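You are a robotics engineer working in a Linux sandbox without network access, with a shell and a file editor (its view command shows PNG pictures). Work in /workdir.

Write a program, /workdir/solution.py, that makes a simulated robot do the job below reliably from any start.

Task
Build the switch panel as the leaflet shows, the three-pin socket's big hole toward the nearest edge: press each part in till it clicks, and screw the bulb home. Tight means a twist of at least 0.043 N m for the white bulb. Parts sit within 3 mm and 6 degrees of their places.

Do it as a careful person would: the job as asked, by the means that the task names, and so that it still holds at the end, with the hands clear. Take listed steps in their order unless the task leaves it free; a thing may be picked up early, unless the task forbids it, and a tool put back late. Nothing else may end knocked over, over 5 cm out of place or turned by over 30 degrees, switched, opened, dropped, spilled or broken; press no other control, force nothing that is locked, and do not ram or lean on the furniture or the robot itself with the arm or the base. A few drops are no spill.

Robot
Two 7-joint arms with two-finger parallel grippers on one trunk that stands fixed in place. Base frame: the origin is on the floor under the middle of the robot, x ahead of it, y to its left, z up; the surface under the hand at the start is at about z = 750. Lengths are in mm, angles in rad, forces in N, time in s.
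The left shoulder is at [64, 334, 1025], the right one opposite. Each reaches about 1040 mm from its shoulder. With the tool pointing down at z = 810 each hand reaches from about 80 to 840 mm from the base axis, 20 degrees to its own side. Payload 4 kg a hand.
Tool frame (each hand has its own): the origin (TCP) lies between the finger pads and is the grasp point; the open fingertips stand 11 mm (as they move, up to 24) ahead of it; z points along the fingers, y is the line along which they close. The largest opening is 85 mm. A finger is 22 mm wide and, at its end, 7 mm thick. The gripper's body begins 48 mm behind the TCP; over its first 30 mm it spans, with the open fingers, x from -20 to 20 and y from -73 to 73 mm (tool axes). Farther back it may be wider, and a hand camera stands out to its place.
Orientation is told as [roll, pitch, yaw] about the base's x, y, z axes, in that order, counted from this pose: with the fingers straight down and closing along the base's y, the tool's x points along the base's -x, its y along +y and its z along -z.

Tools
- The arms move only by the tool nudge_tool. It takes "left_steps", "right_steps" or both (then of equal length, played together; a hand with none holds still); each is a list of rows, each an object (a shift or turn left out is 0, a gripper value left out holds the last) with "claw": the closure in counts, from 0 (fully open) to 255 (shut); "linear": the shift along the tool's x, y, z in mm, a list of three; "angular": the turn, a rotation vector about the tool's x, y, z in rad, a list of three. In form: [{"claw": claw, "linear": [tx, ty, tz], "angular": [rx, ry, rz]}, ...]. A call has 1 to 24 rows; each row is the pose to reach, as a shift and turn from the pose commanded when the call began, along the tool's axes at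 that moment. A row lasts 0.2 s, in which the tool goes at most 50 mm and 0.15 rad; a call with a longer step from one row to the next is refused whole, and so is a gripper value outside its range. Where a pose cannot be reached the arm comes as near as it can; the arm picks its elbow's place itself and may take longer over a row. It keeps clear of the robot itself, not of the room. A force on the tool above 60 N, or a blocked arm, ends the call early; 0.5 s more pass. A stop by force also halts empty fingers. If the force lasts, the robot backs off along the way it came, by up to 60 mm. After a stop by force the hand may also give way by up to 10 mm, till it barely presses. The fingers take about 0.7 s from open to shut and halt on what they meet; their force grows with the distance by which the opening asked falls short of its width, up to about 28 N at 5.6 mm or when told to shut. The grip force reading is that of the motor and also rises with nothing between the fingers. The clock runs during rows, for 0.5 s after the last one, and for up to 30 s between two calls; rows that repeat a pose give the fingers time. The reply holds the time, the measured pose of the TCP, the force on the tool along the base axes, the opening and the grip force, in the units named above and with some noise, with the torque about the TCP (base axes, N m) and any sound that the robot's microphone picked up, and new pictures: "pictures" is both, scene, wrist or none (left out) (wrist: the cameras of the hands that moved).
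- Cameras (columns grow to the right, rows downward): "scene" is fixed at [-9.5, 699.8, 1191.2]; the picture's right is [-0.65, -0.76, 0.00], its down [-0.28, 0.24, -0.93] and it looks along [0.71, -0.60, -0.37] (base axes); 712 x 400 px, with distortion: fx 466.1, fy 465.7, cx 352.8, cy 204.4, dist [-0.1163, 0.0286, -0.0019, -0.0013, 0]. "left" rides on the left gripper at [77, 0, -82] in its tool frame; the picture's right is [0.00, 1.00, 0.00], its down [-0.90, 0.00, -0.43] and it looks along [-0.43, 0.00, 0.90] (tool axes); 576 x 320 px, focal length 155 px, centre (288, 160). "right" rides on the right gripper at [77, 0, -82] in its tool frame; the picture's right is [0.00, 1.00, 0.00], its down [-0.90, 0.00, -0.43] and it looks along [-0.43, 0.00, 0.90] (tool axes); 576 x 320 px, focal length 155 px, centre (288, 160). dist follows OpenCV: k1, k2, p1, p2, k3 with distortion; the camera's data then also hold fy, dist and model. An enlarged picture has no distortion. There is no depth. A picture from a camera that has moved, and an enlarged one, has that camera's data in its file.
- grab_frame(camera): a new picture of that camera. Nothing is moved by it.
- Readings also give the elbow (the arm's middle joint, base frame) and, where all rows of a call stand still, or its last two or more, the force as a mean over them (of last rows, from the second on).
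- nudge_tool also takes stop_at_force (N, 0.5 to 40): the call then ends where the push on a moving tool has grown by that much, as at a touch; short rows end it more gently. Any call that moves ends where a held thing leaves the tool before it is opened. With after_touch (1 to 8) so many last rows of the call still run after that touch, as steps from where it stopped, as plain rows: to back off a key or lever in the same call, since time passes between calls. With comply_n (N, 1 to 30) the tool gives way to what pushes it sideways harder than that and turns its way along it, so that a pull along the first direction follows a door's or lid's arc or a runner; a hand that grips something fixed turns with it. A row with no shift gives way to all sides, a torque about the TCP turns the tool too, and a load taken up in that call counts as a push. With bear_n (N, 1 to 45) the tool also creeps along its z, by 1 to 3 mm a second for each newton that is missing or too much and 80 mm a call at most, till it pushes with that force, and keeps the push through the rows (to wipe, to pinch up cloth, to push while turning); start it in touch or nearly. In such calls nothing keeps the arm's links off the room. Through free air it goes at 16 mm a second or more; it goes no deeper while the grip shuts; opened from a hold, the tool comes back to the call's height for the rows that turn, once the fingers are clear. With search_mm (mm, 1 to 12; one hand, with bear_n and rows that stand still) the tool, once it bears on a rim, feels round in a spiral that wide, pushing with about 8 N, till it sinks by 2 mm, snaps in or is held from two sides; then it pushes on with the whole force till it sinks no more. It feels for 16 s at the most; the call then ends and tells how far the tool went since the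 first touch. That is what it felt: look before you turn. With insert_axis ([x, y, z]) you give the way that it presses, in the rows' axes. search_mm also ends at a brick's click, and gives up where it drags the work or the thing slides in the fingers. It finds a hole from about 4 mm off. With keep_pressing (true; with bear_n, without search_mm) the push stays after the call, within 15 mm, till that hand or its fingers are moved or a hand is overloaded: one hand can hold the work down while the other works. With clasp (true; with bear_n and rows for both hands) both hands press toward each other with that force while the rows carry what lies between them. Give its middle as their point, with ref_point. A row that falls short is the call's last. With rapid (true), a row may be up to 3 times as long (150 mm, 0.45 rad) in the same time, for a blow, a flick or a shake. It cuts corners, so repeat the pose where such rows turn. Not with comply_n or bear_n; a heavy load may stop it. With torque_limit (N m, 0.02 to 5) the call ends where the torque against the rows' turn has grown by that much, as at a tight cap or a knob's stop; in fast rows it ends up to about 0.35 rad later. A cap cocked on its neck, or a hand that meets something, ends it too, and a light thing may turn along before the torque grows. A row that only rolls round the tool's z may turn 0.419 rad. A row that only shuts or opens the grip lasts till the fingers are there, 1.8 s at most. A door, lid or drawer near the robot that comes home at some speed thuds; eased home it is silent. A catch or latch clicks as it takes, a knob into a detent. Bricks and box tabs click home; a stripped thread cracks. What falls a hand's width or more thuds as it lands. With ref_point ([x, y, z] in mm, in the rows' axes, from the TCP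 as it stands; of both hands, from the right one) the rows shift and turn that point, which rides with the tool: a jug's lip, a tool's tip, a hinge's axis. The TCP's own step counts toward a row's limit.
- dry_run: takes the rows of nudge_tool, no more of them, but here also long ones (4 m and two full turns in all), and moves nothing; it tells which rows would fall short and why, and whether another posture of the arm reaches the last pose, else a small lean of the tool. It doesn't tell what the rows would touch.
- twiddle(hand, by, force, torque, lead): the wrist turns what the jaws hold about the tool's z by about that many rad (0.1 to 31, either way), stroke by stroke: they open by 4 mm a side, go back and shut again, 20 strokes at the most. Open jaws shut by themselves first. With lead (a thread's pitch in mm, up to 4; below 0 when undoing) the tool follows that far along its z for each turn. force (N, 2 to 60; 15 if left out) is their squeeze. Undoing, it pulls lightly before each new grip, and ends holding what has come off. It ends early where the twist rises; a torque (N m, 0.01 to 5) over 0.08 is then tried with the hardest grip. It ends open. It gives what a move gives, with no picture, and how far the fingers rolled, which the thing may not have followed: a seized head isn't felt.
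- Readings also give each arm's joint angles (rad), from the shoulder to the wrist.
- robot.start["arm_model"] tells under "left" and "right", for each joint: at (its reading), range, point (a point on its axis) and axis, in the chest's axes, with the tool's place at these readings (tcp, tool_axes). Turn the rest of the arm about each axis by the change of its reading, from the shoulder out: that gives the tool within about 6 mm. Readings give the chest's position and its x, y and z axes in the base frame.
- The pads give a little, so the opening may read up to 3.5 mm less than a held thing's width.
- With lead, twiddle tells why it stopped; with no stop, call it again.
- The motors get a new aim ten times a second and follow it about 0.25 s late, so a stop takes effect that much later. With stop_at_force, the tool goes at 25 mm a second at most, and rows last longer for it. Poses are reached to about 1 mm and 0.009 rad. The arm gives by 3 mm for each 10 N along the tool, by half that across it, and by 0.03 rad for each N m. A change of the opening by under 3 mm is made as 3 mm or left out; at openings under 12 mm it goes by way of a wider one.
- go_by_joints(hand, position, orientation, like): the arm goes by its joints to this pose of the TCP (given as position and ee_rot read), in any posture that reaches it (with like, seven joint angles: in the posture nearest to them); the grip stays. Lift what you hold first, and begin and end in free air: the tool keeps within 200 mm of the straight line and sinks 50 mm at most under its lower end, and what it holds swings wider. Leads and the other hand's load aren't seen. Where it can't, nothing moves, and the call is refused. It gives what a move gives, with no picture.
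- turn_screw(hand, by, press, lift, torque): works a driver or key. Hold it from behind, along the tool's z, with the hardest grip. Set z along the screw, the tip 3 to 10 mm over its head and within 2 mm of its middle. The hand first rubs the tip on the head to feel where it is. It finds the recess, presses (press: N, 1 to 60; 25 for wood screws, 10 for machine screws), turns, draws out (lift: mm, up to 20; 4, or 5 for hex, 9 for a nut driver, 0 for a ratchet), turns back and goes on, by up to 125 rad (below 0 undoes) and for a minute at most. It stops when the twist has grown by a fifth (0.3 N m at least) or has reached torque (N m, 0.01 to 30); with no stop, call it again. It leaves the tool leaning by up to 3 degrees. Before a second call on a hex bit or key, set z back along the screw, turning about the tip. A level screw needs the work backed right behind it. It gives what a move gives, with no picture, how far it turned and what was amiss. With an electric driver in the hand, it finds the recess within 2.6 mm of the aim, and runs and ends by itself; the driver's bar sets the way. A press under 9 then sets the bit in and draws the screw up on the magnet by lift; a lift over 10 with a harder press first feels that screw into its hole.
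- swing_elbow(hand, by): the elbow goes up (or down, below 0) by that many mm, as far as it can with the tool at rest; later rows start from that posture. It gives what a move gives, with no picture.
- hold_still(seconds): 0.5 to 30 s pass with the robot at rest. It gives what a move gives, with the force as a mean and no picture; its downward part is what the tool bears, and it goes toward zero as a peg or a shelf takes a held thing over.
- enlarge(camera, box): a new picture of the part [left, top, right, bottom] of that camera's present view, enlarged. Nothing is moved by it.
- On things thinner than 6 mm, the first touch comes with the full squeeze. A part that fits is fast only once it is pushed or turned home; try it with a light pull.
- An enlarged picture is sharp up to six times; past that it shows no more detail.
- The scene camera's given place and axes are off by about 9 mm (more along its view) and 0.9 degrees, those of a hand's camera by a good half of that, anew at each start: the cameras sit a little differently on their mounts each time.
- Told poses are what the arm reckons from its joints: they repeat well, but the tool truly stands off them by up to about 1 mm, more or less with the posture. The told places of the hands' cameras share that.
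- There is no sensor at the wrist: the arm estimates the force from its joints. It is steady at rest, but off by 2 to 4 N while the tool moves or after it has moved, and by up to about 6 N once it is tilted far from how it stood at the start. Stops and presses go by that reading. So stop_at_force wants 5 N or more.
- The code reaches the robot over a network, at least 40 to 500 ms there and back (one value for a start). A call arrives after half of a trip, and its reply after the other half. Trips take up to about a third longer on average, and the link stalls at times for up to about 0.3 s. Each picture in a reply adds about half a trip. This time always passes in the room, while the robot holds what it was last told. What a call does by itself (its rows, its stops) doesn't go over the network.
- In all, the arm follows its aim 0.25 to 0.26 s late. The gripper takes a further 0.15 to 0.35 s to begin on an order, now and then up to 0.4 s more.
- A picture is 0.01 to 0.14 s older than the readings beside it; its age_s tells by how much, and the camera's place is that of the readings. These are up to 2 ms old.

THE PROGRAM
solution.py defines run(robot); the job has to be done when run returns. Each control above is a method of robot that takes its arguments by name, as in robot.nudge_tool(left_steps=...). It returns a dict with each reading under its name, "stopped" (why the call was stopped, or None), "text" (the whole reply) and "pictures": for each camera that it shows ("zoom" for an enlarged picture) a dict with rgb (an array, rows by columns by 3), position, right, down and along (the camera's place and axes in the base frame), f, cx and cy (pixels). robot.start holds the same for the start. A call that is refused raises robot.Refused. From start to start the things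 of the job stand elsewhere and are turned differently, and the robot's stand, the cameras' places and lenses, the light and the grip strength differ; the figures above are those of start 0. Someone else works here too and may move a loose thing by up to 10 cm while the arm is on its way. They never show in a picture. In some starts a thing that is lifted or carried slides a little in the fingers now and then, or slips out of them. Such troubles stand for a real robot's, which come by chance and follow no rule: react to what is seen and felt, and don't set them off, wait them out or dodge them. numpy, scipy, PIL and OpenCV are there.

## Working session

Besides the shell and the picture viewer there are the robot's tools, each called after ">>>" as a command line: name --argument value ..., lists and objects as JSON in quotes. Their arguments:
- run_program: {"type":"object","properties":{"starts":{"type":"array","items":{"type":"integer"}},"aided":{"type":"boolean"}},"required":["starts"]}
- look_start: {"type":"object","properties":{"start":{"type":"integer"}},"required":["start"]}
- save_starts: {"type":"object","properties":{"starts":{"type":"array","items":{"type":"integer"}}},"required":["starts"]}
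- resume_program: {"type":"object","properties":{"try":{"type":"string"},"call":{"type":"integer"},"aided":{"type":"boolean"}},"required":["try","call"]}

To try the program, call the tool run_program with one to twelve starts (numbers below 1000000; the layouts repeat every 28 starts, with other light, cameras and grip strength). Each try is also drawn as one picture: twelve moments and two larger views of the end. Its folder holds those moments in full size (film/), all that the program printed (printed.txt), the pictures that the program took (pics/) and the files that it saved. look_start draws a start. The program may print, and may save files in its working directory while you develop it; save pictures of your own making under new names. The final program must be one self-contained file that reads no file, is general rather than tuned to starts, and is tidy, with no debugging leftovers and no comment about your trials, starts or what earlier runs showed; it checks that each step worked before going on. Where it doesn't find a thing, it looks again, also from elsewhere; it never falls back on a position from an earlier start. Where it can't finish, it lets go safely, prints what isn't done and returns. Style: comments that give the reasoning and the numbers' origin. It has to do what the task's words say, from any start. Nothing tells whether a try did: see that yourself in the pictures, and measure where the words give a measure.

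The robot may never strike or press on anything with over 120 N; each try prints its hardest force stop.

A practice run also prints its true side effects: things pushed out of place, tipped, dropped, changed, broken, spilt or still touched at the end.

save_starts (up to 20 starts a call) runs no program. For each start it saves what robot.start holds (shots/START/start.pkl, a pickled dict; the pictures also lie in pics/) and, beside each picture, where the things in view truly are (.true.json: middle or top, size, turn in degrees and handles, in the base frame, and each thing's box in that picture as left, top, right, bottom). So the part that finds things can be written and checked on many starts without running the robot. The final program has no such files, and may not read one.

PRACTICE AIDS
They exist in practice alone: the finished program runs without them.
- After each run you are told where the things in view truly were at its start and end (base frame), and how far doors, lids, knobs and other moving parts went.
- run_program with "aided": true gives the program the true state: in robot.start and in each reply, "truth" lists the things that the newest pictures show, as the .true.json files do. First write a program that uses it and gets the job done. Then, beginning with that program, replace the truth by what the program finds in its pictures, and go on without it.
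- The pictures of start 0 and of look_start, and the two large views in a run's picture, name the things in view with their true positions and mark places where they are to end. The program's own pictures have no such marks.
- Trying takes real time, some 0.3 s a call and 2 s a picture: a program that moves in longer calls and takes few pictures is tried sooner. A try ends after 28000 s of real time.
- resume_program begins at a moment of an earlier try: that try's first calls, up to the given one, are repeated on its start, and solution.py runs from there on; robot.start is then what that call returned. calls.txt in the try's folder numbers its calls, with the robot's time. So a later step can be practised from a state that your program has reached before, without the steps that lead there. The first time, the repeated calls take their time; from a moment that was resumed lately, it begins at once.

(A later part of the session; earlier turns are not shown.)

```bash
cd /workdir && cat src/70_job.py
```

```text
# ----------------------------------------------------------------------------------------------
# The job
# ----------------------------------------------------------------------------------------------

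class Job:
    """What is known of the table, and the work on it."""

    def __init__(self, robot):
        self.robot = robot
        self.arms = [Arm(robot, "left"), Arm(robot, "right")]
        self.todo = list(chain(*STEPS))
        self.panel, self.top = None, None    # the panel's pose, and the cells of the table's top
        self.clutter = TABLE + 60            # before the survey, a part or the panel may stand anywhere
        self.built, self.loose = PANEL, []   # the solids of the panel with all that is fast in it, and the other Parts

    def fixed(self):
        return [] if self.panel is None else [(self.built, self.panel)]

    def things(self, without=None):
        return self.fixed() + [(part.kind.solids, part.pose) for part in self.loose if part is not without]

    def heights(self, without=None):
        return Heights(self.things(without), self.clutter)

    def clicks(self):
        return sum(arm.clicks for arm in self.arms)

    def park(self, but=None):
        for arm in self.arms:
            if arm is not but:
                arm.park(self.heights)

    def go(self, arm, goal, closure=None):
        """Move an arm while the other is out of the way."""
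        self.park(but=arm)
        arm.travel(goal, self.heights(), closure)

    # ---- Looking -----------------------------------------------------------------------------

    def survey(self):
        """Find the panel, the loose parts and the clutter."""
        wide, close = [], []
        self.park()
        for arm in self.arms:
            for station, (x, y, _, middles) in zip(arm.stations, STATIONS):
                self.go(arm, station, 0)
                wide.append((arm, arm.look((x, y * arm.side, TABLE), 1000)))
                close += [(arm, arm.look((middle, min(y, 370) * arm.side, TABLE), 330)) for middle in middles]
        panel = self.locate_panel([view for _, view in wide + close])
        close += self.circle(panel[:3, 3])
        if self.panel is None:
            own = [[view for owner, view in wide + close if owner is arm] for arm in self.arms]
            panel, mounts = calibrate(own, panel)
            for arm, mount in zip(self.arms, mounts):
                arm.mount = mount
        self.panel, views = panel, [view for _, view in wide + close]
        self.top = find_table(views)
        leaflets = find_leaflets(views, self.top, self.panel)
        # A part may stand at the table's very edge. A leaflet's foot hangs a little over the wood.
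        allowed = ~grown(~self.top, 4) & ~grown(leaflets > 0, 8) & (np.abs(GROUND[..., 1]) < 640)
        self.clutter = TABLE + np.maximum(leaflets, 60)
        wanted = [kind for kind, _ in self.todo]
        found = find_parts(views[len(wide):], wanted, self.fixed(), allowed, self.loose, self.closer)
        self.loose = [Part(kind, T) for _, kind, T in found]
        self.clutter = find_clutter(views, self.things(), self.top, leaflets)

    def locate_panel(self, views):
        """The panel's pose: about where it was, if it still fits there."""
        def refit(T):
            return fit(best_views(views, T[:3, 3]), self.built, T, (), (5, 5, 0.01, 1e-4, 1e-4, 0.03), reach=5)

        if self.panel is None:
            return find_panel(views, self.built)
        T, quality = refit(self.panel)
        return T if quality > 0.5 else refit(find_panel(views, self.built))[0]

    def circle(self, middle):
        """Close views of the panel with each hand turned far to either side. They tell a camera's shift on
        its mount from the panel's place, and show what has fallen on the panel."""
        views = []
        for arm, yaw in product(self.arms[::-1], (np.pi - 1.2, np.pi + 1.2)):
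            tool = leaning((0, 0, 0), 0.3 * unit((middle - arm.kinematics.shoulder)[:2]), yaw)
            self.go(arm, shifted(tool, middle - apply(tool @ arm.lens, 230 * Z)))
            views.append((arm, arm.look(middle, 320)))
        return views

    def closer(self, place):
        """Close views of a place from above and from the side, as far as they can be had."""
        views = []
        for leans in (OVERHEAD, (0.25, 0.45)):
            with suppress(Trouble):
                arm, tool, _ = standpoint(self.arms, place, leans, self.heights())
                self.go(arm, tool, 0)
                views.append(arm.look(place, 140))
        return views

    def see_part(self, arm, part):
        """Correct a part's pose from a close look."""
        view, part.suspect = arm.look(middle_of(part), 110), True
        off, spin = 4 * part.doubt, 0.01 if part.aligned or part.kind is HOLDER else 0.12 * part.doubt
        # An edge may be taken for the one beside it, and the part may have tipped over. So a poor fit is tried
        # again from a little to each side, and from the nearby ways of lying.
        T, quality, starts = part.pose, 0.0, [part.pose, *tipped(part.kind, part.pose)]
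        for shift, start in product((0 * X, 3 * X, -3 * X, 3 * Y, -3 * Y), starts):
            flat = lies_as(part.kind.rests, start) and apply(start, part.kind.points)[:, 2].min() < TABLE + 3
            sigma = (off, off, 0.7, 0.02, 0.02, spin) if flat else (off, off, 3, 0.08, 0.08, spin)
            other, better = fit([view], part.kind.solids, shifted(start, shift), self.things(part), sigma, reach=off)
            if better > quality + 0.04:
                T, quality = other, better
            if quality > 0.8:
                break
        if quality < 0.4:
            raise Trouble(f"the {part.kind.name} isn't where it was seen")
        part.pose = T

    def see_from(self, part, leans):
        """Correct a part's pose from a standpoint. Gives the arm that looked."""
        arm, tool, _ = standpoint(self.arms, apply(part.pose, part.kind.solids[1].centre), leans, self.heights(part))
        self.go(arm, tool, 0)
        self.see_part(arm, part)
        return arm

    def align(self, part):
        """Measure the turn of a bulb or a holder, which doesn't show from where the hand takes them. The bulb's
        ball then hides its cap, so it is seen from above. The holder's square body stands under its round
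        flange, so it is seen from 60 degrees off the vertical, where 5 of its 12 mm are in sight."""
        if part.kind is BULB:
            self.see_from(part, OVERHEAD)
        elif part.kind is HOLDER and part.pose[2, 2] > 0.95:
            view = self.see_from(part, (0.6, 0.5, 0.4)).look(part.pose[:3, 3], 65)
            flange, body = HOLDER.solids[:2]
            fits = [fit([view], [body], part.pose @ turn(Z * k * np.pi / 12), [([flange], part.pose)],
                        (0.4, 0.4, 0.4, 0.005, 0.005, 0.2), reach=2) for k in range(6)]
            part.pose = pose(part.pose[:3, 3], max(fits, key=lambda f: f[1])[0][:3, :3])
        else:
            return
        part.aligned = True

    def see_held(self, arm, kind, held):
        """The pose of a part in the tool's frame, and how well it fits. Mostly it sits as it was taken. But it
        may have slid along the pads or turned between them: such a pose counts if it fits clearly better."""
        view, axes = arm.look(apply(arm.pose @ held, kind.middle), 95), arm.pose[:3, :3]
        T, quality = fit([view], kind.solids, arm.pose @ held, self.fixed(), (1, 1, 1, 0.015, 0.015, 0.015), axes, 2)
        for x, z, a in [(0, 0, 0), (0, 5, 0), (5, 0, 0), (-5, 0, 0), (0, -5, 0), (0, 0, 0.25), (0, 0, -0.25)]:
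            other, better = fit([view], kind.solids, arm.pose @ twist((x, 0, z, 0, a, 0)) @ held, self.fixed(),
                                (2.5, 1, 2.5, 0.02, 0.1, 0.02), axes, 4)
            if better > quality + 0.12:
                T, quality = other, better
            if quality > 0.6:
                break
        return (inverse(arm.pose) @ T, quality) if quality > 0.25 else (held, 0.0)

    def see_panel(self, arm, seat, others):
        """A seat's pose as this camera sees it from here. What error the camera has is then the same for
        the seat and for the part in the hand. The panel is light and creeps as it is worked on."""
        view = arm.look((self.panel @ seat)[:3, 3], 190)
        T, quality = fit([view], self.built, self.panel, others, (3, 3, 1.5, 0.006, 0.006, 0.015), reach=4, count=500)
        if quality < 0.4:
            raise Trouble("the panel isn't where it was seen")
        self.panel = flat_panel(T)
        return T @ seat

    def see_seated(self, arm, part, seat):
        """How high over its seat a part stands."""
        kind = part.kind
        goal = self.see_panel(arm, seat, [(kind.solids, part.pose)])
        view = arm.look(apply(goal, kind.middle), 100)
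        T, quality = fit([view], kind.solids, shifted(goal, (part.pose - goal)[2, 3] * Z), self.fixed(),
                         (0.5, 0.5, 4, 0.05, 0.05, 0.01), reach=5)
        if quality < 0.4:
            raise Trouble(f"the {kind.name} isn't in its place")
        return (T - goal)[2, 3]

    # ---- Handling ----------------------------------------------------------------------------

    def check_held(self, move):
        """The pads give by up to 3.5 mm; an askew grip's width is only roughly known."""
        less, more = (12, 8) if move.grip.askew else (4.5, 3)
        if not -less < move.arm.opening - move.grip.width < more:
            raise Trouble(f"the {move.part.kind.name} isn't in the fingers")

    def take(self, move, slack):
        """Take a part up. Gives its pose in the tool's frame."""
        arm, part, grip = move.arm, move.part, move.grip
        self.go(arm, shifted(part.pose @ grip.pose, HOVER * Z), claw(grip.width + slack))
        self.see_part(arm, part)
        tool = part.pose @ grip.pose
        arm.tried += [tool, move.goal @ grip.pose]
        arm.line(shifted(tool, 28 * unit(Z - tool[2, 1] * tool[:3, 1])), 20)   # the last of the way is along the pads
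        # The force reading is off by up to 4 N in motion, so about twice that is the least that tells of a touch.
        if arm.line(tool, 5, stop_at_force=9) and arm.pose[2, 3] > tool[2, 3] + 2.5:
            raise Trouble(f"the fingers met something over the {part.kind.name}")
        arm.grip(SHUT)
        self.check_held(move)
        held = inverse(arm.pose) @ part.pose
        held[1, 3] -= apply(held, grip.centre)[1]   # the fingers bring it to their middle
        arm.load, arm.source = apply(held, part.kind.points), arm.pose
        self.loose.remove(part)
        if arm.rise(30, stop_at_force=20):
            raise Trouble(f"the {part.kind.name} doesn't come up")
        self.check_held(move)
        return held

    def drag(self, part, arm, tool, shift):
        """Draw a part along the table. The fingertips are sent 2 mm past their touch on its top, so the arm's give
        presses them on with some 6 N, and they don't drop if they slide off."""
        arm.tried.append(tool)
        self.go(arm, shifted(tool, 25 * Z), SHUT)
        if arm.line(shifted(tool, 8 * Z), 5, stop_at_force=9):
            raise Trouble(f"the fingers met something over the {part.kind.name}")
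        if not arm.line(shifted(tool, -7 * Z), 2, stop_at_force=6):
            raise Trouble(f"the {part.kind.name} isn't under the fingertips")
        arm.rise(-2)
        arm.line(shifted(arm.pose, shift), 4, stop_at_force=20)
        part.move_to(shifted(part.pose, (arm.pose - tool)[:3, 3] * (1, 1, 0)), 3.0)
        arm.rise(HOVER)

    def set_down(self, move, held, slack):
        """Lay a held part on the table, down to a touch, and let go."""
        arm, part = move.arm, move.part
        self.go(arm, shifted(move.goal @ inverse(held), 35 * Z))
        arm.source = move.goal @ inverse(held)
        self.check_held(move)
        if not move.grip.askew:
            held, _ = self.see_held(arm, part.kind, held)
        if gap(inverse(held), move.grip.pose)[1] > 0.3:
            raise Trouble(f"the {part.kind.name} has turned in the fingers")
        tool = move.goal @ inverse(held)
        if arm.line(shifted(tool, 9 * Z), 14, stop_at_force=9):
            raise Trouble(f"there is no room for the {part.kind.name}")
        arm.line(shifted(tool, -2 * Z), 3, stop_at_force=6)
        part.move_to(shifted(move.goal, (arm.pose - tool)[:3, 3] * (1, 1, 0)), 3.0 if move.grip.askew else 1.3)
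        self.loose.append(part)
        arm.let_go(slack)

    def sink(self, move, tool):
        """Lower a held part into its seat, toward the tool's pose there, as far as the hand has room.
        Tells whether it went in."""
        arm, kind, clicks = move.arm, move.part.kind, self.clicks()

        def height():
            return (arm.pose - tool)[2, 3]

        if arm.line(shifted(tool, (kind.depth + 5) * Z), 12, stop_at_force=12):
            return False
        arm.settle(shifted(tool, (kind.depth + 3) * Z))
        # A part that stands on the rim is pushed no harder than the arm's give makes of these 8 mm.
        aim = max(kind.depth - 8, move.short - 1)
        arm.line(shifted(tool, aim * Z), 3, stop_at_force=14)
        if height() > aim + 1.5 and kind is not BULB:   # the bulb's ball would roll between the pads
            arm.bear(10, search_mm=5)
        self.check_held(move)
        # Sunk farther aside than the 5 mm of the search, it has slid off its seat's edge.
        if self.clicks() == clicks and (height() > kind.depth - 2.5 or np.hypot(*(arm.pose - tool)[:2, 3]) > 6):
            return False
        if move.short or not kind.presses:
            arm.line(shifted(arm.pose, min(move.short - 2 - height(), 0) * Z), 3, stop_at_force=7)
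            return True
        # Two pads that squeeze with 28 N carry about 20 N. Pins have play for 2 degrees, so what sticks is wiggled.
        for wiggle in (0, 0.05):
            arm.push(20, wiggle)
            if self.clicks() > clicks or height() < 0.4 * kind.depth:
                return True
        return False

    def insert(self, move, held, seat):
        """Bring a part over its seat and into it, and let go."""
        arm, kind = move.arm, move.part.kind
        self.go(arm, shifted(move.goal @ inverse(held), (kind.depth + 35) * Z))
        # The holder's turn can't be seen in the hand, so it is tried a little to either side as well.
        for spin in (0, 0.12, -0.12) if kind is HOLDER else (0, 0, 0):
            self.check_held(move)
            held, quality = self.see_held(arm, kind, held)
            if not quality or gap(inverse(held), move.grip.pose)[1] > 0.3:
                raise Trouble(f"the {kind.name} doesn't sit in the fingers as it should")
            if kind is THREE_PIN and self.see_held(arm, kind, held @ turn(Z * np.pi))[1] > quality + 0.05:
                raise Trouble("the three-pin socket's big hole would be on the wrong side")
            goal = self.see_panel(arm, seat, [(kind.solids, arm.pose @ held)])
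            tool = goal @ turn(Z * spin) @ inverse(held)
            if self.sink(move, tool):
                break
            arm.rise(kind.depth + 35 - (arm.pose - tool)[2, 3])
        else:
            raise Trouble(f"the {kind.name} doesn't go into its place")
        # It counts as loose, and as high as it may stand, till it is known to be fast.
        move.part.pose = shifted(move.goal, max((arm.pose - tool)[2, 3], 0) * Z)
        self.loose.append(move.part)
        arm.let_go(10)

    def press(self, part, seat, clicks):
        """Push a part home with the fingertips, harder and harder till it clicks. Gives the arm that did it."""
        kind = part.kind
        arm, tool, grip = best_hold(self.arms, kind.presses, seats(kind, self.panel @ seat), self.heights(part), 0)
        self.go(arm, shifted(tool, 45 * Z), claw(grip.width))
        on_seat = inverse(self.panel @ seat) @ tool
        tool = self.see_panel(arm, seat, [(kind.solids, part.pose)]) @ on_seat
        if not arm.line(shifted(tool, (kind.depth + 2) * Z), 15, stop_at_force=12):
            arm.line(tool, 4, stop_at_force=6)
        for force in (20, 30, 40):   # push fits take up to 30 N, and the reading may be 6 N off
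            if self.clicks() == clicks:
                arm.push(force)
        arm.rise(50)
        return arm

    def fasten(self, part, seat, clicks):
        """Press a part till there has been a click. With none, it must be seen home after two presses."""
        for _ in range(2):
            if self.clicks() == clicks:
                arm = self.press(part, seat, clicks)
        if self.clicks() == clicks and self.see_seated(arm, part, seat) > 1.0:
            raise Trouble(f"the {part.kind.name} doesn't click home")

    def screw(self, bulb, seat):
        """Turn the bulb in by its ball till it is tight and is seen to have gone down the whole thread."""
        arm, tool, hover = over_ball(self.arms, apply(self.panel @ seat, BULB_MIDDLE * Z))
        on_seat, tight = inverse(self.panel @ seat) @ tool, False
        for _ in range(5):
            self.go(arm, hover, claw(BALL + 20))
            height = self.see_seated(arm, bulb, seat)
            bulb.pose = shifted(self.panel @ seat, height * Z)
            if tight and height < 1.5 - THREAD:
                return
            goal = shifted(self.see_panel(arm, seat, [(BULB.solids, bulb.pose)]) @ on_seat, height * Z)
            arm.line(goal, 6, stop_at_force=9)
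            arm.settle(goal)
            # It is run down with a light twist. The last is over twice the 0.043 N m that are asked for,
            # as a tool that is a little off the bulb's axis spends some of it on rubbing.
            for torque in (0.065, 0.1, 0.1, 0.1):
                reply = self.robot.twiddle(hand=arm.name, by=20, force=15, torque=torque, lead=PITCH)
                tight = "rose" in (arm.read(reply) or "") and torque > 0.08 and reply["fingers rolled"] < 0.1
                if tight:
                    break
            bulb.pose = shifted(bulb.pose, (arm.pose - goal)[2, 3] * Z)
            arm.grip(claw(BALL + 20))
            arm.line(hover, 15)
        raise Trouble("the bulb doesn't screw home")

    # ---- The steps ---------------------------------------------------------------------------

    def candidates(self):
        """The loose parts of the kind that is to go in next."""
        kind = self.todo[0][0]
        parts = [part for part in self.loose if part.kind is kind]
        if not parts:
            raise Trouble(f"no {kind.name} is to be seen")
        # One that has been left on the panel may be in the others' way.
        return [part for part in parts if part.pose[2, 3] > self.panel[2, 3] - 5][:1] or parts

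    def next_move(self, parts):
        """The next move for one of some parts, if there is one, and how much wider the fingers open."""
        kind = parts[0].kind
        places = [place for place in self.todo if place[0] is kind]
        for ways, slack in product((kind.steady, kind.rests), (16, 8)):
            move = plan(self.arms, parts, places, self.panel, self.heights, self.top, ways, slack)
            if np.isfinite(move.cost):
                return move, slack
        return None, 10

    def fetch(self):
        """Take up the next part, by way of the table if need be, with a grip that suits its place."""
        for _ in range(6):
            parts = self.candidates()
            part = parts[0]
            if not part.aligned:
                self.align(part)
            move, slack = self.next_move(parts)
            way = not move and plan_drag(self.arms, part, self.panel, self.heights(part), self.top)
            if way:
                self.drag(part, *way)
                continue
            move = move or plan_rough(self.arms, part, self.heights(part), self.top)
            held = self.take(move, slack)
            if move.place:
                return move, held
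            self.set_down(move, held, slack)
        raise Trouble(f"the {part.kind.name} can't be turned the right way")

    def fit_next(self):
        """Bring the next part to its place and make it fast."""
        place, part = self.todo[0], self.candidates()[0]
        seat = pose(place[1])
        # A bulb that stands upright in its holder already may be on the thread, so it is not pulled out again.
        if not (part.kind is BULB and gap(part.pose, self.panel @ seat)[0] < THREAD + 3 and part.pose[2, 2] > 0.98):
            move, held = self.fetch()
            place, part, seat, clicks = move.place, move.part, inverse(self.panel) @ move.goal, self.clicks()
            self.insert(move, held, seat)
        if part.kind is BULB:
            self.screw(part, seat)
        else:
            self.fasten(part, seat, clicks)
        self.loose.remove(part)
        self.built = self.built + [solid.moved(seat) for solid in part.kind.solids]
        self.todo.remove(place)
        for arm in self.arms:
            arm.tried = []

    def clear_hands(self):
        """Put back what a hand holds, down to a touch, and take both hands away."""
        for arm in self.arms:
            if arm.load is not None and arm.opening > 6:
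                with suppress(Trouble):
                    self.go(arm, shifted(arm.source, 25 * Z))
                arm.line(shifted(arm.pose, (arm.source[2, 3] - 2 - arm.pose[2, 3]) * Z), 3, stop_at_force=7)
            if not arm.parked() and arm.pose[2, 3] < STATION_LEVEL - 100:
                arm.let_go(10)


def run(robot):
    """Work through the leaflet. After eight setbacks in a row with one part, the job is given up."""
    job, setbacks, surveyed = Job(robot), 0, False
    while job.todo and setbacks < 8:
        try:
            if not surveyed:
                job.survey()
                surveyed = True
            job.fit_next()
            setbacks = 0
        except (Trouble, robot.Refused) as trouble:
            print("Looking again:", trouble)
            with suppress(robot.Refused):
                job.clear_hands()
            setbacks, surveyed = setbacks + 1, False
    for arm in sorted(job.arms, key=Arm.parked):
        with suppress(Trouble, robot.Refused):
            arm.park(job.heights)
    print("Not done: " + ", ".join(kind.name for kind, _ in job.todo) if job.todo else "The panel is built.")
```

```bash
cd /workdir && cat src/30_vision.py src/35_find.py
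```

```text
# ----------------------------------------------------------------------------------------------
# Pictures: colours, and fitting a shape's outline to them
# ----------------------------------------------------------------------------------------------

def tones(rgb):
    """Log red/green, log blue/green and log green: shade and exposure change only the last.
    The 8 keeps the grain of black pixels from looking like colour."""
    v = np.log(np.asarray(rgb, np.float32) + 8)
    return np.stack([v[..., 0] - v[..., 1], v[..., 2] - v[..., 1], v[..., 1]], -1)


def colour_odds(rgb):
    """For balanced colours, the probability of each of COLOURS (last axis)."""
    t = tones(rgb)
    flat = t.reshape(-1, 3)
    out = np.zeros((len(flat), len(COLOURS)), np.float32)
    for name, mean, spread in PALETTE:
        d = (flat - np.float32(mean)) / np.float32(spread)
        # Student's t rather than a Gaussian, for glints and for mixed pixels along edges.
        out[:, COLOURS.index(name)] += (1 + np.einsum("ij,ij->i", d, d) / 7) ** -5 / np.prod(spread)
    out += 1e-9
    return (out / out.sum(1, keepdims=True)).reshape(*t.shape[:-1], -1)


def exposure(rgb):
    """The factor that gives the wood and the olive in a picture their usual brightness: the cameras set
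    their exposure anew for each picture."""
    off = tones(rgb[::5, ::5].reshape(-1, 1, 3)) - tones([WOOD, OLIVE])
    alike = np.hypot(off[..., 0] / 0.07, off[..., 1] / 0.13) < 1
    return np.exp(-np.median(off[..., 2][alike])) if alike.sum() > 200 else 1.0


def camera_pose(picture):
    axes = np.array([picture[k] for k in ("right", "down", "along")], float).T
    return pose(picture["position"], Rotation.from_matrix(axes).as_matrix())


def at_pixels(image, uv):
    at = np.clip(uv, 0, np.array(image.shape[1::-1]) - 1).astype(int)
    return image[at[..., 1], at[..., 0]]


class View:
    """A picture of a hand's camera. told is the camera's pose by the arm's reckoning, mount the correction
    of it, and lens its told pose in the tool's frame. gains take out the camera's colour cast; if they are
    not known yet, the middle of the table gives them. Pixel (0, 0) has its middle at 0.5, 0.5."""

    def __init__(self, picture, gains, lens, mount, opening):
        self.told = camera_pose(picture)
        self.tool = self.told @ inverse(lens)
        self.f, self.centre = picture["f"], np.array([picture["cx"], picture["cy"]])
        self.size = np.array(picture["rgb"].shape[1::-1])
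        self.fingers = [(gripper_solids(round(opening)), self.tool)]
        self._odds, self.known = None, None   # known is what expected gave for the things known
        self.remount(mount)
        if gains is None:
            table = ground_grid((600, 0), 90, 5.0, TABLE)[:, 45:-45]
            wood = at_pixels(picture["rgb"], self.project(table[self.shows(table)])) + 1.0
            gains = WOOD / np.median(wood / wood[:, 1:2], axis=0) / WOOD[1]
        self.gains, self._rgb = gains, picture["rgb"]
        self._balance = np.float32(gains * exposure(picture["rgb"] * gains))

    @property
    def rgb(self):
        return self._rgb * self._balance

    def remount(self, mount):
        self.camera = self.told @ mount
        self.eye, self._hidden = self.camera[:3, 3], None

    def project(self, points):
        c = (points - self.eye) @ self.camera[:3, :3]
        return self.centre + self.f * c[..., :2] / np.maximum(c[..., 2:], 1e-3)

    def rays(self, uv):
        local = np.concatenate([(uv - self.centre) / self.f, np.ones_like(uv[..., :1])], -1)
        return unit(local) @ self.camera[:3, :3].T

    def on_level(self, uv, z):
        """Where the rays through some pixels meet a level."""
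        rays = self.rays(np.asarray(uv, float))
        return self.eye + rays * (z - self.eye[2]) / np.minimum(rays[..., 2:], -1e-3)

    def inside(self, uv, margin=1.0):
        return np.all((uv > margin) & (uv < self.size - margin), axis=-1)

    def pixel(self, point):
        """The size in mm of a pixel at this point."""
        return max((point - self.eye) @ self.camera[:3, 2], 1.0) / self.f

    def odds(self):
        """The colours' odds at each pixel, in per cent: a survey keeps many views, and bytes take little memory."""
        if self._odds is None:
            self._odds = (100 * colour_odds(cv2.GaussianBlur(self.rgb, (0, 0), 0.7)) + 0.5).astype(np.uint8)
        return self._odds

    def expected(self, things):
        """The numbers of the colours that some things would show in this picture, and -1 elsewhere."""
        canvas = np.full(self.size[::-1], -1, np.int8)
        for solids, T in things:
            paint(canvas, [solid for solid in solids if solid.sunk or not solid.mark], T, self.eye,
                  lambda points: self.project(points) - 0.5, lambda solid: COLOURS.index(solid.colour))
        return canvas

    def hidden(self):
        """Where the hand is in the way."""
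        if self._hidden is None:
            self._hidden = self.expected(self.fingers) >= 0
        return self._hidden

    def shows(self, points):
        """Whether some points are in the picture, and not behind the hand."""
        uv = self.project(points)
        return self.inside(uv) & ~at_pixels(self.hidden(), uv)

    def odds_at(self, points):
        """The colours' odds at some points, and whether the picture shows these."""
        return at_pixels(self.odds(), self.project(points)) / np.float32(100), self.shows(points)

    def colours(self, uv):
        """Colours at a two-dimensional array of pixel positions."""
        at = (uv - 0.5).astype(np.float32)
        return self._balance * cv2.remap(self._rgb.astype(np.float32), at[..., 0], at[..., 1], cv2.INTER_LINEAR,
                                         borderMode=cv2.BORDER_REPLICATE)


def outline_samples(view, solids, T, others, count=260):
    """Points along the visible outlines of a thing at pose T where two colours meet: the points, the
    outward normals in the picture, and the colours inside and outside (-1: unknown)."""
    eye = apply(inverse(T), view.eye)
    lines = [solid.outline(eye) for solid in solids]
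    owner = np.repeat(np.arange(len(solids)), [len(line) for line in lines])
    ends = apply(T, np.concatenate(lines))
    ahead = (ends - view.eye) @ view.camera[:3, 2]
    ends, owner = ends[ahead.min(1) > 15], owner[ahead.min(1) > 15]
    flat = view.project(ends)
    length = np.linalg.norm(flat[:, 1] - flat[:, 0], axis=1)
    # Lines that run far out of the picture would use up all the samples.
    shown = np.mean([view.inside(flat[:, 0] * s + flat[:, 1] * (1 - s)) for s in (0.1, 0.3, 0.5, 0.7, 0.9)], axis=0)
    length = np.where(shown > 0, np.minimum(length, 3000), 0)
    total = np.cumsum(length)
    if not len(total) or total[-1] < 10:
        return None
    spacing = max(2.0, length @ shown / count)
    along = np.arange(spacing / 2, total[-1], spacing)
    line = np.searchsorted(total, along)
    share = ((total[line] - along) / length[line])[:, None]
    points, owner = ends[line, 0] * share + ends[line, 1] * (1 - share), owner[line]
    uv = view.project(points)
    normal = unit(flat[line, 1] - flat[line, 0])[:, ::-1] * (1, -1)
    middles = view.project(apply(T, [solid.centre for solid in solids]))
    normal *= np.sign(np.sum(normal * (uv - middles[owner]), axis=1))[:, None]
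    keep = view.inside(uv, 3)
    points, owner, uv, normal = points[keep], owner[keep], uv[keep], normal[keep]
    # What lies just inside and just outside each point tells whether it is hidden or has no contrast.
    scene = [(solids, T)] + list(others) + view.fingers
    depth, body, colour = (a.reshape(3, -1) for a in cast(
        scene, view.eye, view.rays(np.concatenate([uv - 0.7 * normal, uv + 0.7 * normal, uv + 2.5 * normal]))))
    own = np.array([COLOURS.index(solid.colour) for solid in solids])[owner]
    distance = np.linalg.norm(points - view.eye, axis=1)
    # Against its own colour an edge shows by its shading, if what is behind it is farther back.
    shaded = (depth[1:] > distance + 4) & (own != COLOURS.index("dark"))
    keep = (body[0] == 0) & (colour[0] == own) & np.all((colour[1:] != own) | shaded, axis=0)
    keep &= np.all((body[1:] <= 0) | (depth[1:] > distance - 1), axis=0)
    keep &= depth[0] > distance - 12
    if keep.sum() < 4:
        return None
    return points[keep], normal[keep], own[keep], colour[1][keep]


def find_edges(view, uv, normal, inner, outer, reach):
    """Along each normal, within reach pixels, the step from the inner colour to the outer one:
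    its offset and how sure it is (0 to 1)."""
    step = max(1.0, reach / 8)
    n, side = int(np.ceil(reach / step)), 3
    offsets = np.arange(-n - side, n + side + 1) * step
    line = uv[:, None] + normal[:, None] * offsets[:, None]
    across = (normal[:, ::-1] * (1, -1))[:, None]
    rgb = sum(view.colours(line + k * across) for k in (-1, 0, 1)) / 3
    odds = colour_odds(rgb)
    rows = np.arange(len(uv))
    like_inner = np.einsum("ijk,ik->ij", odds, ALIKE[inner])
    middle = np.arange(side, side + 2 * n + 1)
    before = np.maximum(like_inner[:, middle - 2], like_inner[:, middle - 3])
    after = np.minimum(like_inner[:, middle + 2], like_inner[:, middle + 3])
    amiss = np.abs(after - np.where(outer < 0, 0, ALIKE[inner, outer])[:, None])
    slope = np.linalg.norm(rgb[:, 2:] - rgb[:, :-2], axis=2)
    slope = np.pad(slope, ((0, 0), (1, 1)))
    # A step of 25 grey levels, well over the grain, counts half.
    strength = slope[:, middle] / (slope[:, middle] + 25)
    sure = strength * (0.05 + 0.95 * before) * (1 - 0.9 * amiss)
    peak = (slope[:, middle] >= slope[:, middle - 1]) & (slope[:, middle] >= slope[:, middle + 1])
    best = np.argmax(sure * peak * (1 - 0.4 * (offsets[middle] / (n * step)) ** 2), axis=1)
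    a, b, c = (slope[rows, middle[best] + k] for k in (-1, 0, 1))   # a parabola through these has its top between them
    fraction = np.clip(0.5 * (c - a) / np.maximum(2 * b - a - c, 1e-6), -0.5, 0.5)
    return offsets[middle[best]] + step * fraction, (sure * peak)[rows, best]


def edge_equations(view, solids, T, others, reach, count=260):
    """The linear equations that the picture sets for a twist of the thing in base axes about its
    origin: rows (px per mm and per rad), offsets (px) and weights."""
    samples = outline_samples(view, solids, T, others, count)
    if samples is None:
        return np.zeros((0, 6)), np.zeros(0), np.zeros(0)
    points, normal, inner, outer = samples
    uv = view.project(points)
    offset, sure = find_edges(view, uv, normal, inner, outer, reach)
    depth = (points - view.eye) @ view.camera[:3, 2]
    push = np.c_[normal * view.f, -np.sum(normal * (uv - view.centre), axis=1)] / depth[:, None] @ view.camera[:3, :3].T
    keep = (inner != outer) | (sure > 0.12)   # shading may or may not be there
    return np.c_[push, np.cross(points - T[:3, 3], push)][keep], offset[keep], sure[keep]


def robust_solve(rows, offset, sure, stiffness, pull, scale):
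    """Least squares with a prior (stiffness, pulling to pull) that gives stray edges ever less weight."""
    step = np.zeros(rows.shape[1])
    for width in (4 * scale, 2 * scale, scale, scale):
        w = sure / (1 + ((offset - rows @ step) / width) ** 2) / max(width, 1.0) ** 2
        step = np.linalg.solve((rows.T * w) @ rows + stiffness, (rows.T * w) @ offset + stiffness @ pull)
    return step


def fit(views, solids, T, others=(), sigma=(20,) * 3 + (0.5,) * 3, axes=np.eye(3), reach=3.0, count=260):
    """Move a thing from pose T till its outlines lie on the pictures' edges. sigma tells how far T may
    be off (mm and rad, along axes), and reach (mm) how far to look at first. Gives the pose and the
    share of the outline that was found."""
    start = T
    frame = np.kron(np.eye(2), axes)
    # Neighbouring samples share their errors, so the prior counts as if there were a tenth as many.
    stiffness = 10 * frame @ np.diag(np.array(sigma, float) ** -2) @ frame.T
    first = max(reach / np.mean([view.pixel(T[:3, 3]) for view in views]), 3.0)
    # The search narrows down to 3 pixels, about the width of a blurred edge.
    for pixels in [*np.geomspace(first, 3.0, 2 + int(1.5 * np.log2(first / 3))), 3.0]:
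        rows, offset, sure = (np.concatenate(a) for a in zip(*(
            edge_equations(view, solids, T, others, pixels, count) for view in views)))
        if len(rows) < 12:
            return T, 0.0
        back = np.r_[start[:3, 3] - T[:3, 3], Rotation.from_matrix(start[:3, :3] @ T[:3, :3].T).as_rotvec()]
        step = robust_solve(rows, offset, sure, stiffness, back, max(0.6, pixels / 6))
        T = pose(T[:3, 3] + step[:3], turn(step[3:])[:3, :3] @ T[:3, :3])
    return T, float(np.mean((np.abs(offset - rows @ step) < 1.5) & (sure > 0.12)))


# ----------------------------------------------------------------------------------------------
# Finding the panel and the parts
# ----------------------------------------------------------------------------------------------

# A guess at a part: its score is the share of its outline that is found times the share of its colours that match.
Guess = namedtuple("Guess", "score kind pose")
SURE = 0.55   # three quarters of each
# Directions about 25 degrees apart, along a spiral over the sphere.
ALL_ROUND = [(np.sqrt(1 - z * z) * np.cos(2.4 * k), np.sqrt(1 - z * z) * np.sin(2.4 * k), z)
             for k, z in enumerate(np.linspace(-0.985, 0.985, 66))]


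def ground_grid(middle, half, cell, z):
    """Points (rows along y, columns along x) of a level square."""
    steps = np.arange(-half, half + 1) * cell
    x, y = np.meshgrid(middle[0] + steps, middle[1] + steps)
    return np.stack([x, y, np.full_like(x, z)], -1)


def paint(canvas, solids, T, eye, to_pixels, value):
    """Draw a thing's solids, which are stacked along its z, from far to near."""
    height = apply(inverse(T), eye)[2]
    for solid in sorted(solids, key=lambda s: -abs(s.centre[2] - height)):
        corners = np.clip(to_pixels(apply(T, solid.points)) * 8, -80000, 80000).astype(np.int32)
        cv2.fillConvexPoly(canvas, cv2.convexHull(corners), value(solid), shift=3)


def flat_panel(T):
    """A measured pose of the panel, laid flat on the table."""
    return pose((*T[:2, 3], TABLE + PANEL_HEIGHT)) @ turn(Z * np.arctan2(T[1, 0], T[0, 0]))


def find_panel(views, solids):
    """The panel is the largest olive patch that the pictures agree on at the level of its top."""
    level = TABLE + PANEL_HEIGHT
    grid = ground_grid((600, 0), 150, 4.0, level)
    votes = sum((odds[..., COLOURS.index("olive")] - 0.5) * seen
                for odds, seen in (view.odds_at(grid) for view in views))
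    patches = ndimage.label(ndimage.binary_opening(votes > 0))[0]
    for number in 1 + np.argsort(-np.bincount(patches.ravel())[1:])[:3]:
        middle, size, angle = cv2.minAreaRect(grid[patches == number][:, :2].astype(np.float32))
        if abs(max(size) - 340) > 50 or abs(min(size) - 180) > 50:
            continue
        angle = np.radians(angle + 90 * (size[1] > size[0]))
        marks = np.array([(middle[0] + x, middle[1] + y, level) for x, y in product((-100, 0, 100), repeat=2)])
        best = sorted(views, key=lambda view: view.pixel(marks[4]) - 0.5 * view.shows(marks).sum())[:4]
        # The cut-outs and the fuses' bases tell which way round it lies.
        fits = [fit([view], solids, T, (), (20, 20, 8, .02, .02, .1), reach=16)
                for view in best for T in (pose(marks[4]) @ turn(Z * a) for a in (angle, angle + np.pi))]
        T, quality = max(fits, key=lambda f: f[1])
        if quality > 0.4:
            return flat_panel(T)
    raise Trouble("the panel isn't to be seen")


def calibrate(views, T):
    """The hand cameras sit some 5 mm and 0.5 degrees off their told poses. From each camera's views of the
    panel, which lies flat on the table, find these errors (the mounts) together with the panel's pose."""
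    start, mounts = T, [np.eye(4) for _ in views]
    stiffness = 10 * np.diag(np.array([50, 50, 0.01, 1e-4, 1e-4, 1] + ([4] * 3 + [0.01] * 3) * len(views)) ** -2.0)
    for reach in (18, 10, 5, 3, 3):
        equations = []
        for hand, view in ((hand, view) for hand, own in enumerate(views) for view in own):
            pixels = max(3.0, reach / view.pixel(T[:3, 3]))
            rows, offset, sure = edge_equations(view, PANEL, T, (), pixels, 400)
            moment = rows[:, 3:] + np.cross(T[:3, 3] - view.eye, rows[:, :3])
            full = np.c_[rows, np.zeros((len(rows), 6 * len(views)))]
            axes = view.camera[:3, :3]
            full[:, 6 * hand + 6:6 * hand + 12] = -np.c_[rows[:, :3] @ axes, moment @ axes]
            equations.append((full, offset, sure))
        pull = np.concatenate([start[:3, 3] - T[:3, 3], np.zeros(3), *(-untwist(mount) for mount in mounts)])
        step = robust_solve(*(np.concatenate(a) for a in zip(*equations)), stiffness, pull, max(0.8, reach / 5))
        T = pose(T[:3, 3] + step[:3], turn(step[3:6])[:3, :3] @ T[:3, :3])
        for hand, own in enumerate(views):
            mounts[hand] = mounts[hand] @ twist(step[6 * hand + 6:6 * hand + 12])
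            for view in own:
                view.remount(mounts[hand])
    return T, mounts


def support(panel, point):
    """The level of what is under a point: the panel's top or the table."""
    return TABLE + PANEL_HEIGHT * np.all(np.abs(apply(inverse(panel), point)[:2]) < (170, 90))


def blobs(view, alike, panel, allowed):
    """The places of part-sized patches of some colours that the known things don't account for."""
    def place(uv):
        # A part's middle is about 14 mm over what it lies on.
        return view.on_level(uv, 14 + support(panel, view.on_level(uv, TABLE + PANEL_HEIGHT + 14)))

    explained = cv2.dilate(np.append(alike, False)[view.known].astype(np.uint8), np.ones((9, 9)))
    mask = (view.odds()[..., alike].sum(-1) > 50) & (explained == 0) & ~view.hidden()
    mask &= at_pixels(allowed, cells(view.on_level(np.indices(view.size).T + 0.5, TABLE)))
    mask = cv2.morphologyEx(mask.astype(np.uint8), cv2.MORPH_OPEN, np.ones((3, 3)))
    _, patches, stats, middles = cv2.connectedComponentsWithStats(mask)
    for number in range(1, len(stats)):
        middle = place(middles[number] + 0.5)
        area = stats[number, cv2.CC_STAT_AREA] * view.pixel(middle) ** 2
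        if 130 < area < 7000:   # square mm: from a third of the green plug's end to two large parts
            yield middle
        if 2200 < area < 7000:   # it may be two parts in touch
            uv = np.argwhere(patches == number)[:, ::-1] + 0.5
            along = (uv - uv.mean(0)) @ np.linalg.svd(uv - uv.mean(0), full_matrices=False)[2][0]
            yield from (place(uv[side * along > 0].mean(0)) for side in (1, -1))


def match(view, kind, poses, slack, cell):
    """Slide a part from each pose along the table, by up to slack mm, to where its colours are like the
    picture's. The score is the share of it that is alike, less what spills over its outline."""
    half, free, rim = int(46 / cell), int(slack / cell), 2 * round(4.5 / cell) + 1
    size = 2 * half + 1
    middle = apply(poses[0], kind.middle)
    grid = ground_grid(middle, half + free, cell, middle[2])
    odds, seen = view.odds_at(grid)
    colours = list(dict.fromkeys(COLOURS.index(solid.colour) for solid in kind.solids))
    alike = np.where(seen[..., None], odds @ ALIKE[colours].T, np.float32(0.3))
    # Nor does a pixel tell much where a known thing would show that colour anyway. The last layer is the spill.
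    known = np.r_[ALIKE[colours].T, np.zeros((1, len(colours)))][at_pixels(view.known, view.project(grid))] > 0.5
    alike = np.dstack([np.where(known, np.minimum(alike, 0.5), alike), -alike[..., 0] * ~known[..., 0]])
    windows = np.lib.stride_tricks.sliding_window_view(alike, (size, size), (0, 1)).reshape((2 * free + 1) ** 2, -1)

    def to_pixels(points):
        flat = view.eye + (points - view.eye) * ((middle[2] - view.eye[2]) / (points[:, 2:] - view.eye[2]))
        return (flat - middle)[:, :2] / cell + half

    canvas = np.zeros((len(poses), size, size), np.uint8)
    for sheet, T in zip(canvas, poses):
        paint(sheet, kind.solids, T, view.eye, to_pixels, lambda s: 1 + colours.index(COLOURS.index(s.colour)))
    templates = (canvas[:, None] == 1 + np.arange(len(colours) + 1)[:, None, None]).astype(np.float32)
    templates[:, -1] = (np.array([cv2.dilate(sheet, np.ones((rim, rim))) for sheet in canvas]) > 0) & (canvas == 0)
    scores = templates.reshape(len(poses), -1) @ windows.T / np.count_nonzero(canvas, axis=(1, 2))[:, None]
    down, across = np.divmod(scores.argmax(1), 2 * free + 1)
    return [(score, shifted(T, ((x - free) * cell, (y - free) * cell, 0)))
            for score, T, x, y in zip(scores.max(1), poses, across, down)]


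def middle_of(thing):
    """The middle of a Guess or a Part."""
    return apply(thing.pose, thing.kind.middle)


def apart(place, others, distance):
    return all(np.linalg.norm(place - other) > distance for other in others)


def best_first(guesses):
    return sorted(guesses, key=lambda guess: -guess.score)


def best_views(views, place):
    """The sharpest and steepest views of a place, each from another standpoint: three if they are good."""
    around = place + 32 * np.array([X, -X, Y, -Y, 0 * X])
    costs = [view.pixel(place) / max(unit(view.eye - place)[2], 0.1) ** 2 + 0.6 * np.sum(~view.shows(around))
             for view in views]
    chosen = []
    for cost, view in sorted(zip(costs, views), key=lambda pair: pair[0]):
        good = cost < min(costs) * (4 if len(chosen) < 2 else 2)
        if good and view.shows(around).sum() > 3 and apart(view.eye, [other.eye for other in chosen], 60):
            chosen.append(view)
    return chosen[:3]


def likeness(views, kind, T):
    """How well a part at this pose matches the colours of some views."""
    return np.mean([match(view, kind, [T], 2, 1.4)[0][0] for view in views])


def rate(views, kind, T, known, sigma):
    """The Guess that comes of fitting a part to some views from a pose."""
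    if not views:
        return Guess(0.0, kind, T)
    T, quality = fit(views, kind.solids, T, known, sigma, reach=5, count=120)
    # The more freedom a fit has, the better it looks, so the plainer way of lying gets the benefit.
    plainness = 1 if lies_as(kind.steady, T) else 0.9 if lies_as(kind.rests, T) else 0.8
    return Guess(quality * max(likeness(views, kind, T), 0) * plainness, kind, T)


def explain(views, kinds, place, known, tilted):
    """Guesses at how one of some kinds of part lies at a place: flat on the table, or else tilted anyhow.
    Each way of lying is matched by colour in steps of 15 degrees, and only the best are fitted."""
    views = best_views(views, place)
    if not views:
        return []
    guesses = []
    for kind in kinds:
        for rest in [resting(kind.solids, up) for up in ALL_ROUND] if tilted else kind.rests:
            turns = 24 // kind.turns if abs(rest[2, 2]) > 0.999 else 24
            poses = [pose(place - 14 * Z) @ turn(Z * k * np.pi / 12) @ rest for k in range(turns)]
            found = sorted(match(views[0], kind, poses, 18, 2.2), key=lambda f: -f[0])
            # The runner-up is worth a fit only if it is turned quite another way.
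            others = [f for f in found if gap(f[1], found[0][1])[1] > 0.6]
            guesses += [Guess(score, kind, T) for score, T in found[:1] + others[:1]]
    guesses, raised = best_first(guesses)[:30 if tilted else 14], []
    for score, kind, T in (guess for guess in guesses if guess.score > max(0.3, 0.7 * guesses[0].score)):
        # It may lie on something, or in a cut-out. The other views tell how far along the first one's ray it is.
        ray, rise = views[0].eye - apply(T, kind.middle), 0
        if tilted and len(views) > 1:
            rise = max(range(-21, 64, 7),
                       key=lambda h: likeness(views[1:], kind, shifted(T, ray * h / ray[2])) - 0.001 * abs(h))
        T = shifted(T, ray * rise / ray[2])
        raised.append(Guess(score + match(views[-1], kind, [T], 6, 2.2)[0][0], kind, T))
    sigma = (6, 6, 6, .2, .2, .3) if tilted else (6, 6, 1, .02, .02, .3)
    return [rate(views, kind, T, known, sigma) for _, kind, T in best_first(raised)[:12 if tilted else 6]]


def patches(views, family, panel, allowed):
    """The places of the blobs of a family of colours, those from the best views first."""
    places = [(view.pixel(place) / unit(view.eye - place)[2] ** 2, place)
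              for view in views for place in blobs(view, np.isin(COLOURS, family), panel, allowed)]
    return [place for _, place in sorted(places, key=lambda pair: pair[0])]


def choose(guesses, wanted, panel, allowed, least):
    """The best guesses with over the least score, at most one for each entry of wanted; and what is missing.
    Their middles must be 22 mm apart, a little under a switch's width."""
    found, missing = [], list(wanted)
    for guess in best_first(guesses):
        (score, kind, T), middle = guess, middle_of(guess)
        sunk = middle[2] < support(panel, middle) - 12 or apply(T, kind.points)[:, 2].min() < TABLE - 5
        possible = not sunk and at_pixels(allowed, cells(middle))
        if score > least and kind in missing and possible and apart(middle, map(middle_of, found), 22):
            missing.remove(kind)
            found.append(guess)
    return found, missing


def of_family(kinds, family):
    return [kind for kind in dict.fromkeys(kinds) if kind.colour in family]


def expect(views, known):
    """Tell some views what is known, so that it isn't taken for a part."""
    for view in views:
        view.known = view.expected(known)
    return views


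def guess_parts(views, wanted, known, allowed, earlier):
    """Guesses at the parts wanted: where they were last seen, and lying flat at each other patch of their colour."""
    guesses = [rate(best_views(views, middle_of(part)), part.kind, part.pose, known, (3, 3, 1, .02, .02, .1))
               for part in earlier]
    for family in FAMILIES:
        kinds, tried = of_family(wanted, family), []
        for place in patches(views, family, known[0][1], allowed) if kinds else []:
            sure = [middle_of(guess) for guess in guesses if guess.score > SURE and guess.kind in kinds]
            if apart(place, tried, 20) and apart(place, sure, 30):
                tried.append(place)
                guesses += explain(views, kinds, place, known, False)
    return guesses


def examine(views, kinds, place, known, earlier):
    """Guesses from close views of a place. If nothing lies flat there, a part may have fallen anyhow, or have
    tipped in its seat; there its colour may not set it off, so the search starts from its earlier pose too."""
    guesses = explain(views, kinds, place, known, False)
    if all(guess.score < SURE for guess in guesses):
        guesses += explain(views, kinds, place, known, True)
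        guesses += [rate(views, part.kind, part.pose @ twist((0, 0, z, x, y, 0)), known, (4, 4, 4, .2, .2, .1))
                    for part in earlier if part.kind in kinds and not apart(place, [part.pose[:3, 3]], 40)
                    for z, x, y in product((-4, 4), (-0.2, 0, 0.2), (-0.6, -0.3, 0, 0.3, 0.6))]
    return guesses


def find_parts(views, wanted, known, allowed, earlier, closer):
    """The best guesses for the kinds wanted, on allowed cells of the ground. The first of the known things is
    the panel. While a part is in doubt, closer is asked for new views of the likeliest places."""
    panel = known[0][1]
    rough = guess_parts(expect(views, known), wanted, known, allowed, earlier)
    # From afar one way of lying may pass for another. So an unusual one is in doubt whatever its score,
    # and so is a part that was being worked on when something went wrong.
    suspects = [middle_of(part) for part in earlier if part.suspect]
    guesses = [guess for guess in choose(rough, wanted, panel, allowed, SURE)[0]
               if lies_as(guess.kind.steady, guess.pose) and apart(middle_of(guess), suspects, 25)]
    missing = choose(guesses, wanted, panel, allowed, SURE)[1]
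    known = known + [(kind.solids, T) for _, kind, T in guesses]
    expect(views, known)
    leads = [(1.0, middle_of(part), [part.kind.colour]) for part in earlier]
    for family in FAMILIES:
        for place in patches(views, family, panel, allowed) if of_family(missing, family) else []:
            scores = [guess.score for guess in rough
                      if guess.kind.colour in family and not apart(place, [middle_of(guess)], 30)]
            leads.append((max(scores, default=0), place, family))
    seen = []
    for _, place, family in sorted(leads, key=lambda lead: -lead[0]):
        found, missing = choose(guesses, wanted, panel, allowed, SURE)
        kinds = of_family(missing, family)
        if kinds and len(seen) < 10 and apart(place, seen, 25) and apart(place, map(middle_of, found), 18):
            seen.append(place)
            guesses += examine(expect(closer(place), known) or best_views(views, place), kinds, place, known, earlier)
    # A poor guess is better than none, as each part is looked at closely before it is taken.
    return choose(guesses, wanted, panel, allowed, 0.12)[0]
```

```bash
cd /workdir && cat dev/rp.py; ls -lt /tmp/*.py | head; cat /tmp/a.py; ls runs | tail -30
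```

```text
# replay the surveys of any run from its pictures
exec(open('/workdir/dev/fh.py').read())
_ST=pickle.load(open('/workdir/shots/0/start.pkl','rb'))
class FakeRobot:
    start=_ST
    class Refused(Exception): pass
def pics_of(run):
    return sorted(glob.glob(f'runs/{run}/pics/*_zoom.png'),key=lambda f:int(os.path.basename(f).split('_')[0]))
def loadpic(f):
    c=json.load(open(f[:-3]+'json'));c['rgb']=np.array(Image.open(f).convert('RGB'));return c
def survey_starts(run):
    F=pics_of(run);J=[json.load(open(f[:-3]+'json')) for f in F]
    return [i for i in range(len(F)-27) if all(np.linalg.norm(np.array(J[i+k]['position'])-J[0]['position'])<12 for k in range(3)) and J[i]['f']<J[i+1]['f']*0.9]
class Replay(Job):
    def __init__(s,run):
        Job.__init__(s,FakeRobot());s.files=pics_of(run);s.at=0;s.V=[]
        for a in s.arms: a.look=(lambda a:lambda p,span:s.next(a))(a)
    def next(s,a):
        v=View(loadpic(s.files[s.at]),a.gains,a.lens,a.mount,85);v.file=s.files[s.at];a.gains=v.gains;s.at+=1;s.V.append(v);return v
    def park(s,but=None): pass
    def go(s,*a): pass
    def closer(s,place):
        # the recorded close views that look at this place, else the survey's
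        out=[]
        for f in s.files[s.at:s.at+20]:
            c=loadpic(f)
            if c['f']<420 and abs(c['position'][2]-1150)<5: break
            for a in s.arms[::-1] if place[1]<0 else s.arms:
                v=View(c,a.gains,a.lens,a.mount,85);v.file=f
                if np.linalg.norm(v.project(place)-v.size/2)<25 and abs(np.linalg.norm(v.eye-place)-215)<15: out.append(v)
                break
        print('  closer',place.round(),len(out));return out[:2] or s.V[-28:]
    def at_survey(s,i): s.at=i;s.V=[];s.survey();return s
def showmap(j,path,extra=None,box=(200,1100,-700,700)):
    im=np.zeros((*GROUND.shape[:2],3),'f4');w=np.zeros(GROUND.shape[:2],'f4')+1e-9
    for v in j.V:
        k=v.shows(GROUND)*unit(v.eye-GROUND)[...,2]**10*v.f**2;im+=k[...,None]*at_pixels(v.rgb,v.project(GROUND));w+=k
    im=np.clip(im/w[...,None],0,255).astype('u1')[...,::-1].copy()
    for m,c in [(j.top,(0,255,0))]+(extra or []):
        cv2.drawContours(im,cv2.findContours(m.astype('u1'),cv2.RETR_LIST,cv2.CHAIN_APPROX_NONE)[0],-1,c,1)
    a=cells(np.array([[box[0],box[2]],[box[1],box[3]]],float)).astype(int)
    im=im[a[0,1]:a[1,1],a[0,0]:a[1,0]];im=cv2.resize(im.transpose(1,0,2)[::-1,::-1],None,fx=1.6,fy=1.6,interpolation=cv2.INTER_LINEAR);cv2.imwrite(path,im)
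-rw-r--r-- 1 agent agent   1385 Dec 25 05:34 /tmp/a.py
-rw-r--r-- 1 agent agent 106177 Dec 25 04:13 /tmp/sol_032.py
-rw-r--r-- 1 agent agent  35694 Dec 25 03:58 /tmp/state.py
-rw-r--r-- 1 agent agent    637 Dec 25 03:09 /tmp/t.py
-rw-r--r-- 1 agent agent    484 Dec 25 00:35 /tmp/b2.py
-rw-r--r-- 1 agent agent    389 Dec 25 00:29 /tmp/c.py
-rw-r--r-- 1 agent agent    809 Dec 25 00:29 /tmp/b.py
-rw-r--r-- 1 agent agent   2961 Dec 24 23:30 /tmp/e.py
exec(open('/workdir/dev/rp.py').read())
run='032_start119'
P,A=pickle.load(open('/tmp/119.pkl','rb'));lens=Arm(FakeRobot(),'right').lens
def V(n,op): return View(loadpic(f'runs/{run}/pics/{n}_zoom.png'),A[1][1],lens,A[1][0],op)
B=PANEL+[s.moved(pose(at)) for k,at in list(chain(*STEPS))[:5] for s in k.solids]
w=V(236,57);P=pose((438.7,-23.9,792))@turn(Z*1.44);T=P@pose((58,40,51.2))
for dy in (2,4,5,6,7):
    for reach in (4,8):
        P2,q=fit([w],B,shifted(P,(0,dy,0)),[(REGULATOR.solids,T)],(3,3,1.5,.006,.006,.015),reach=reach,count=500);print(dy,reach,'q %.2f'%q,(P2-P)[:3,3],end=' | ')
    print()
S=collections.defaultdict(list)
for pat in('026','027','029','033'):
  for r in recs(pat):
    if r['who']=='see_panel' and r['truth'] and r['q']>0.6:
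        L=r['truth']['things'] if isinstance(r['truth'],dict) else r['truth'];b=[t for t in L if 'box' in t['name']]
        if not b: continue
        c=json.load(open(picfile(r['run'],r['views'][0][0])[:-3]+'json'));R=(camera_pose(c)@inverse(r['views'][0][3]))[:3,:3]
        S[r['run'],r['views'][0][1]].append(R.T@(r['T1'][:3,3]-np.r_[b[0]['centre'][:2],792]))
M=np.array([np.median(v,0) for v in S.values() if len(v)>2]);print(len(M),'mean',M.mean(0),'sd',M.std(0),'max',np.abs(M).max(0))
print([(k[0][4:],k[1][0],np.median(v,0).round(1).tolist()) for k,v in S.items() if len(v)>2 and np.linalg.norm(np.median(v,0))>1.6])
027_start49
027_start51
028_start40
029_start55
029_start57
029_start61
029_start62
029_start68
029_start71
029_start72
029_start75
029_start76
029_start77
030_start77
031_start68
032_start112
032_start113
032_start114
032_start115
032_start116
032_start117
032_start118
032_start119
032_start120
032_start121
033_start116
033_start119
033_start120
033_start121
034_start119
```

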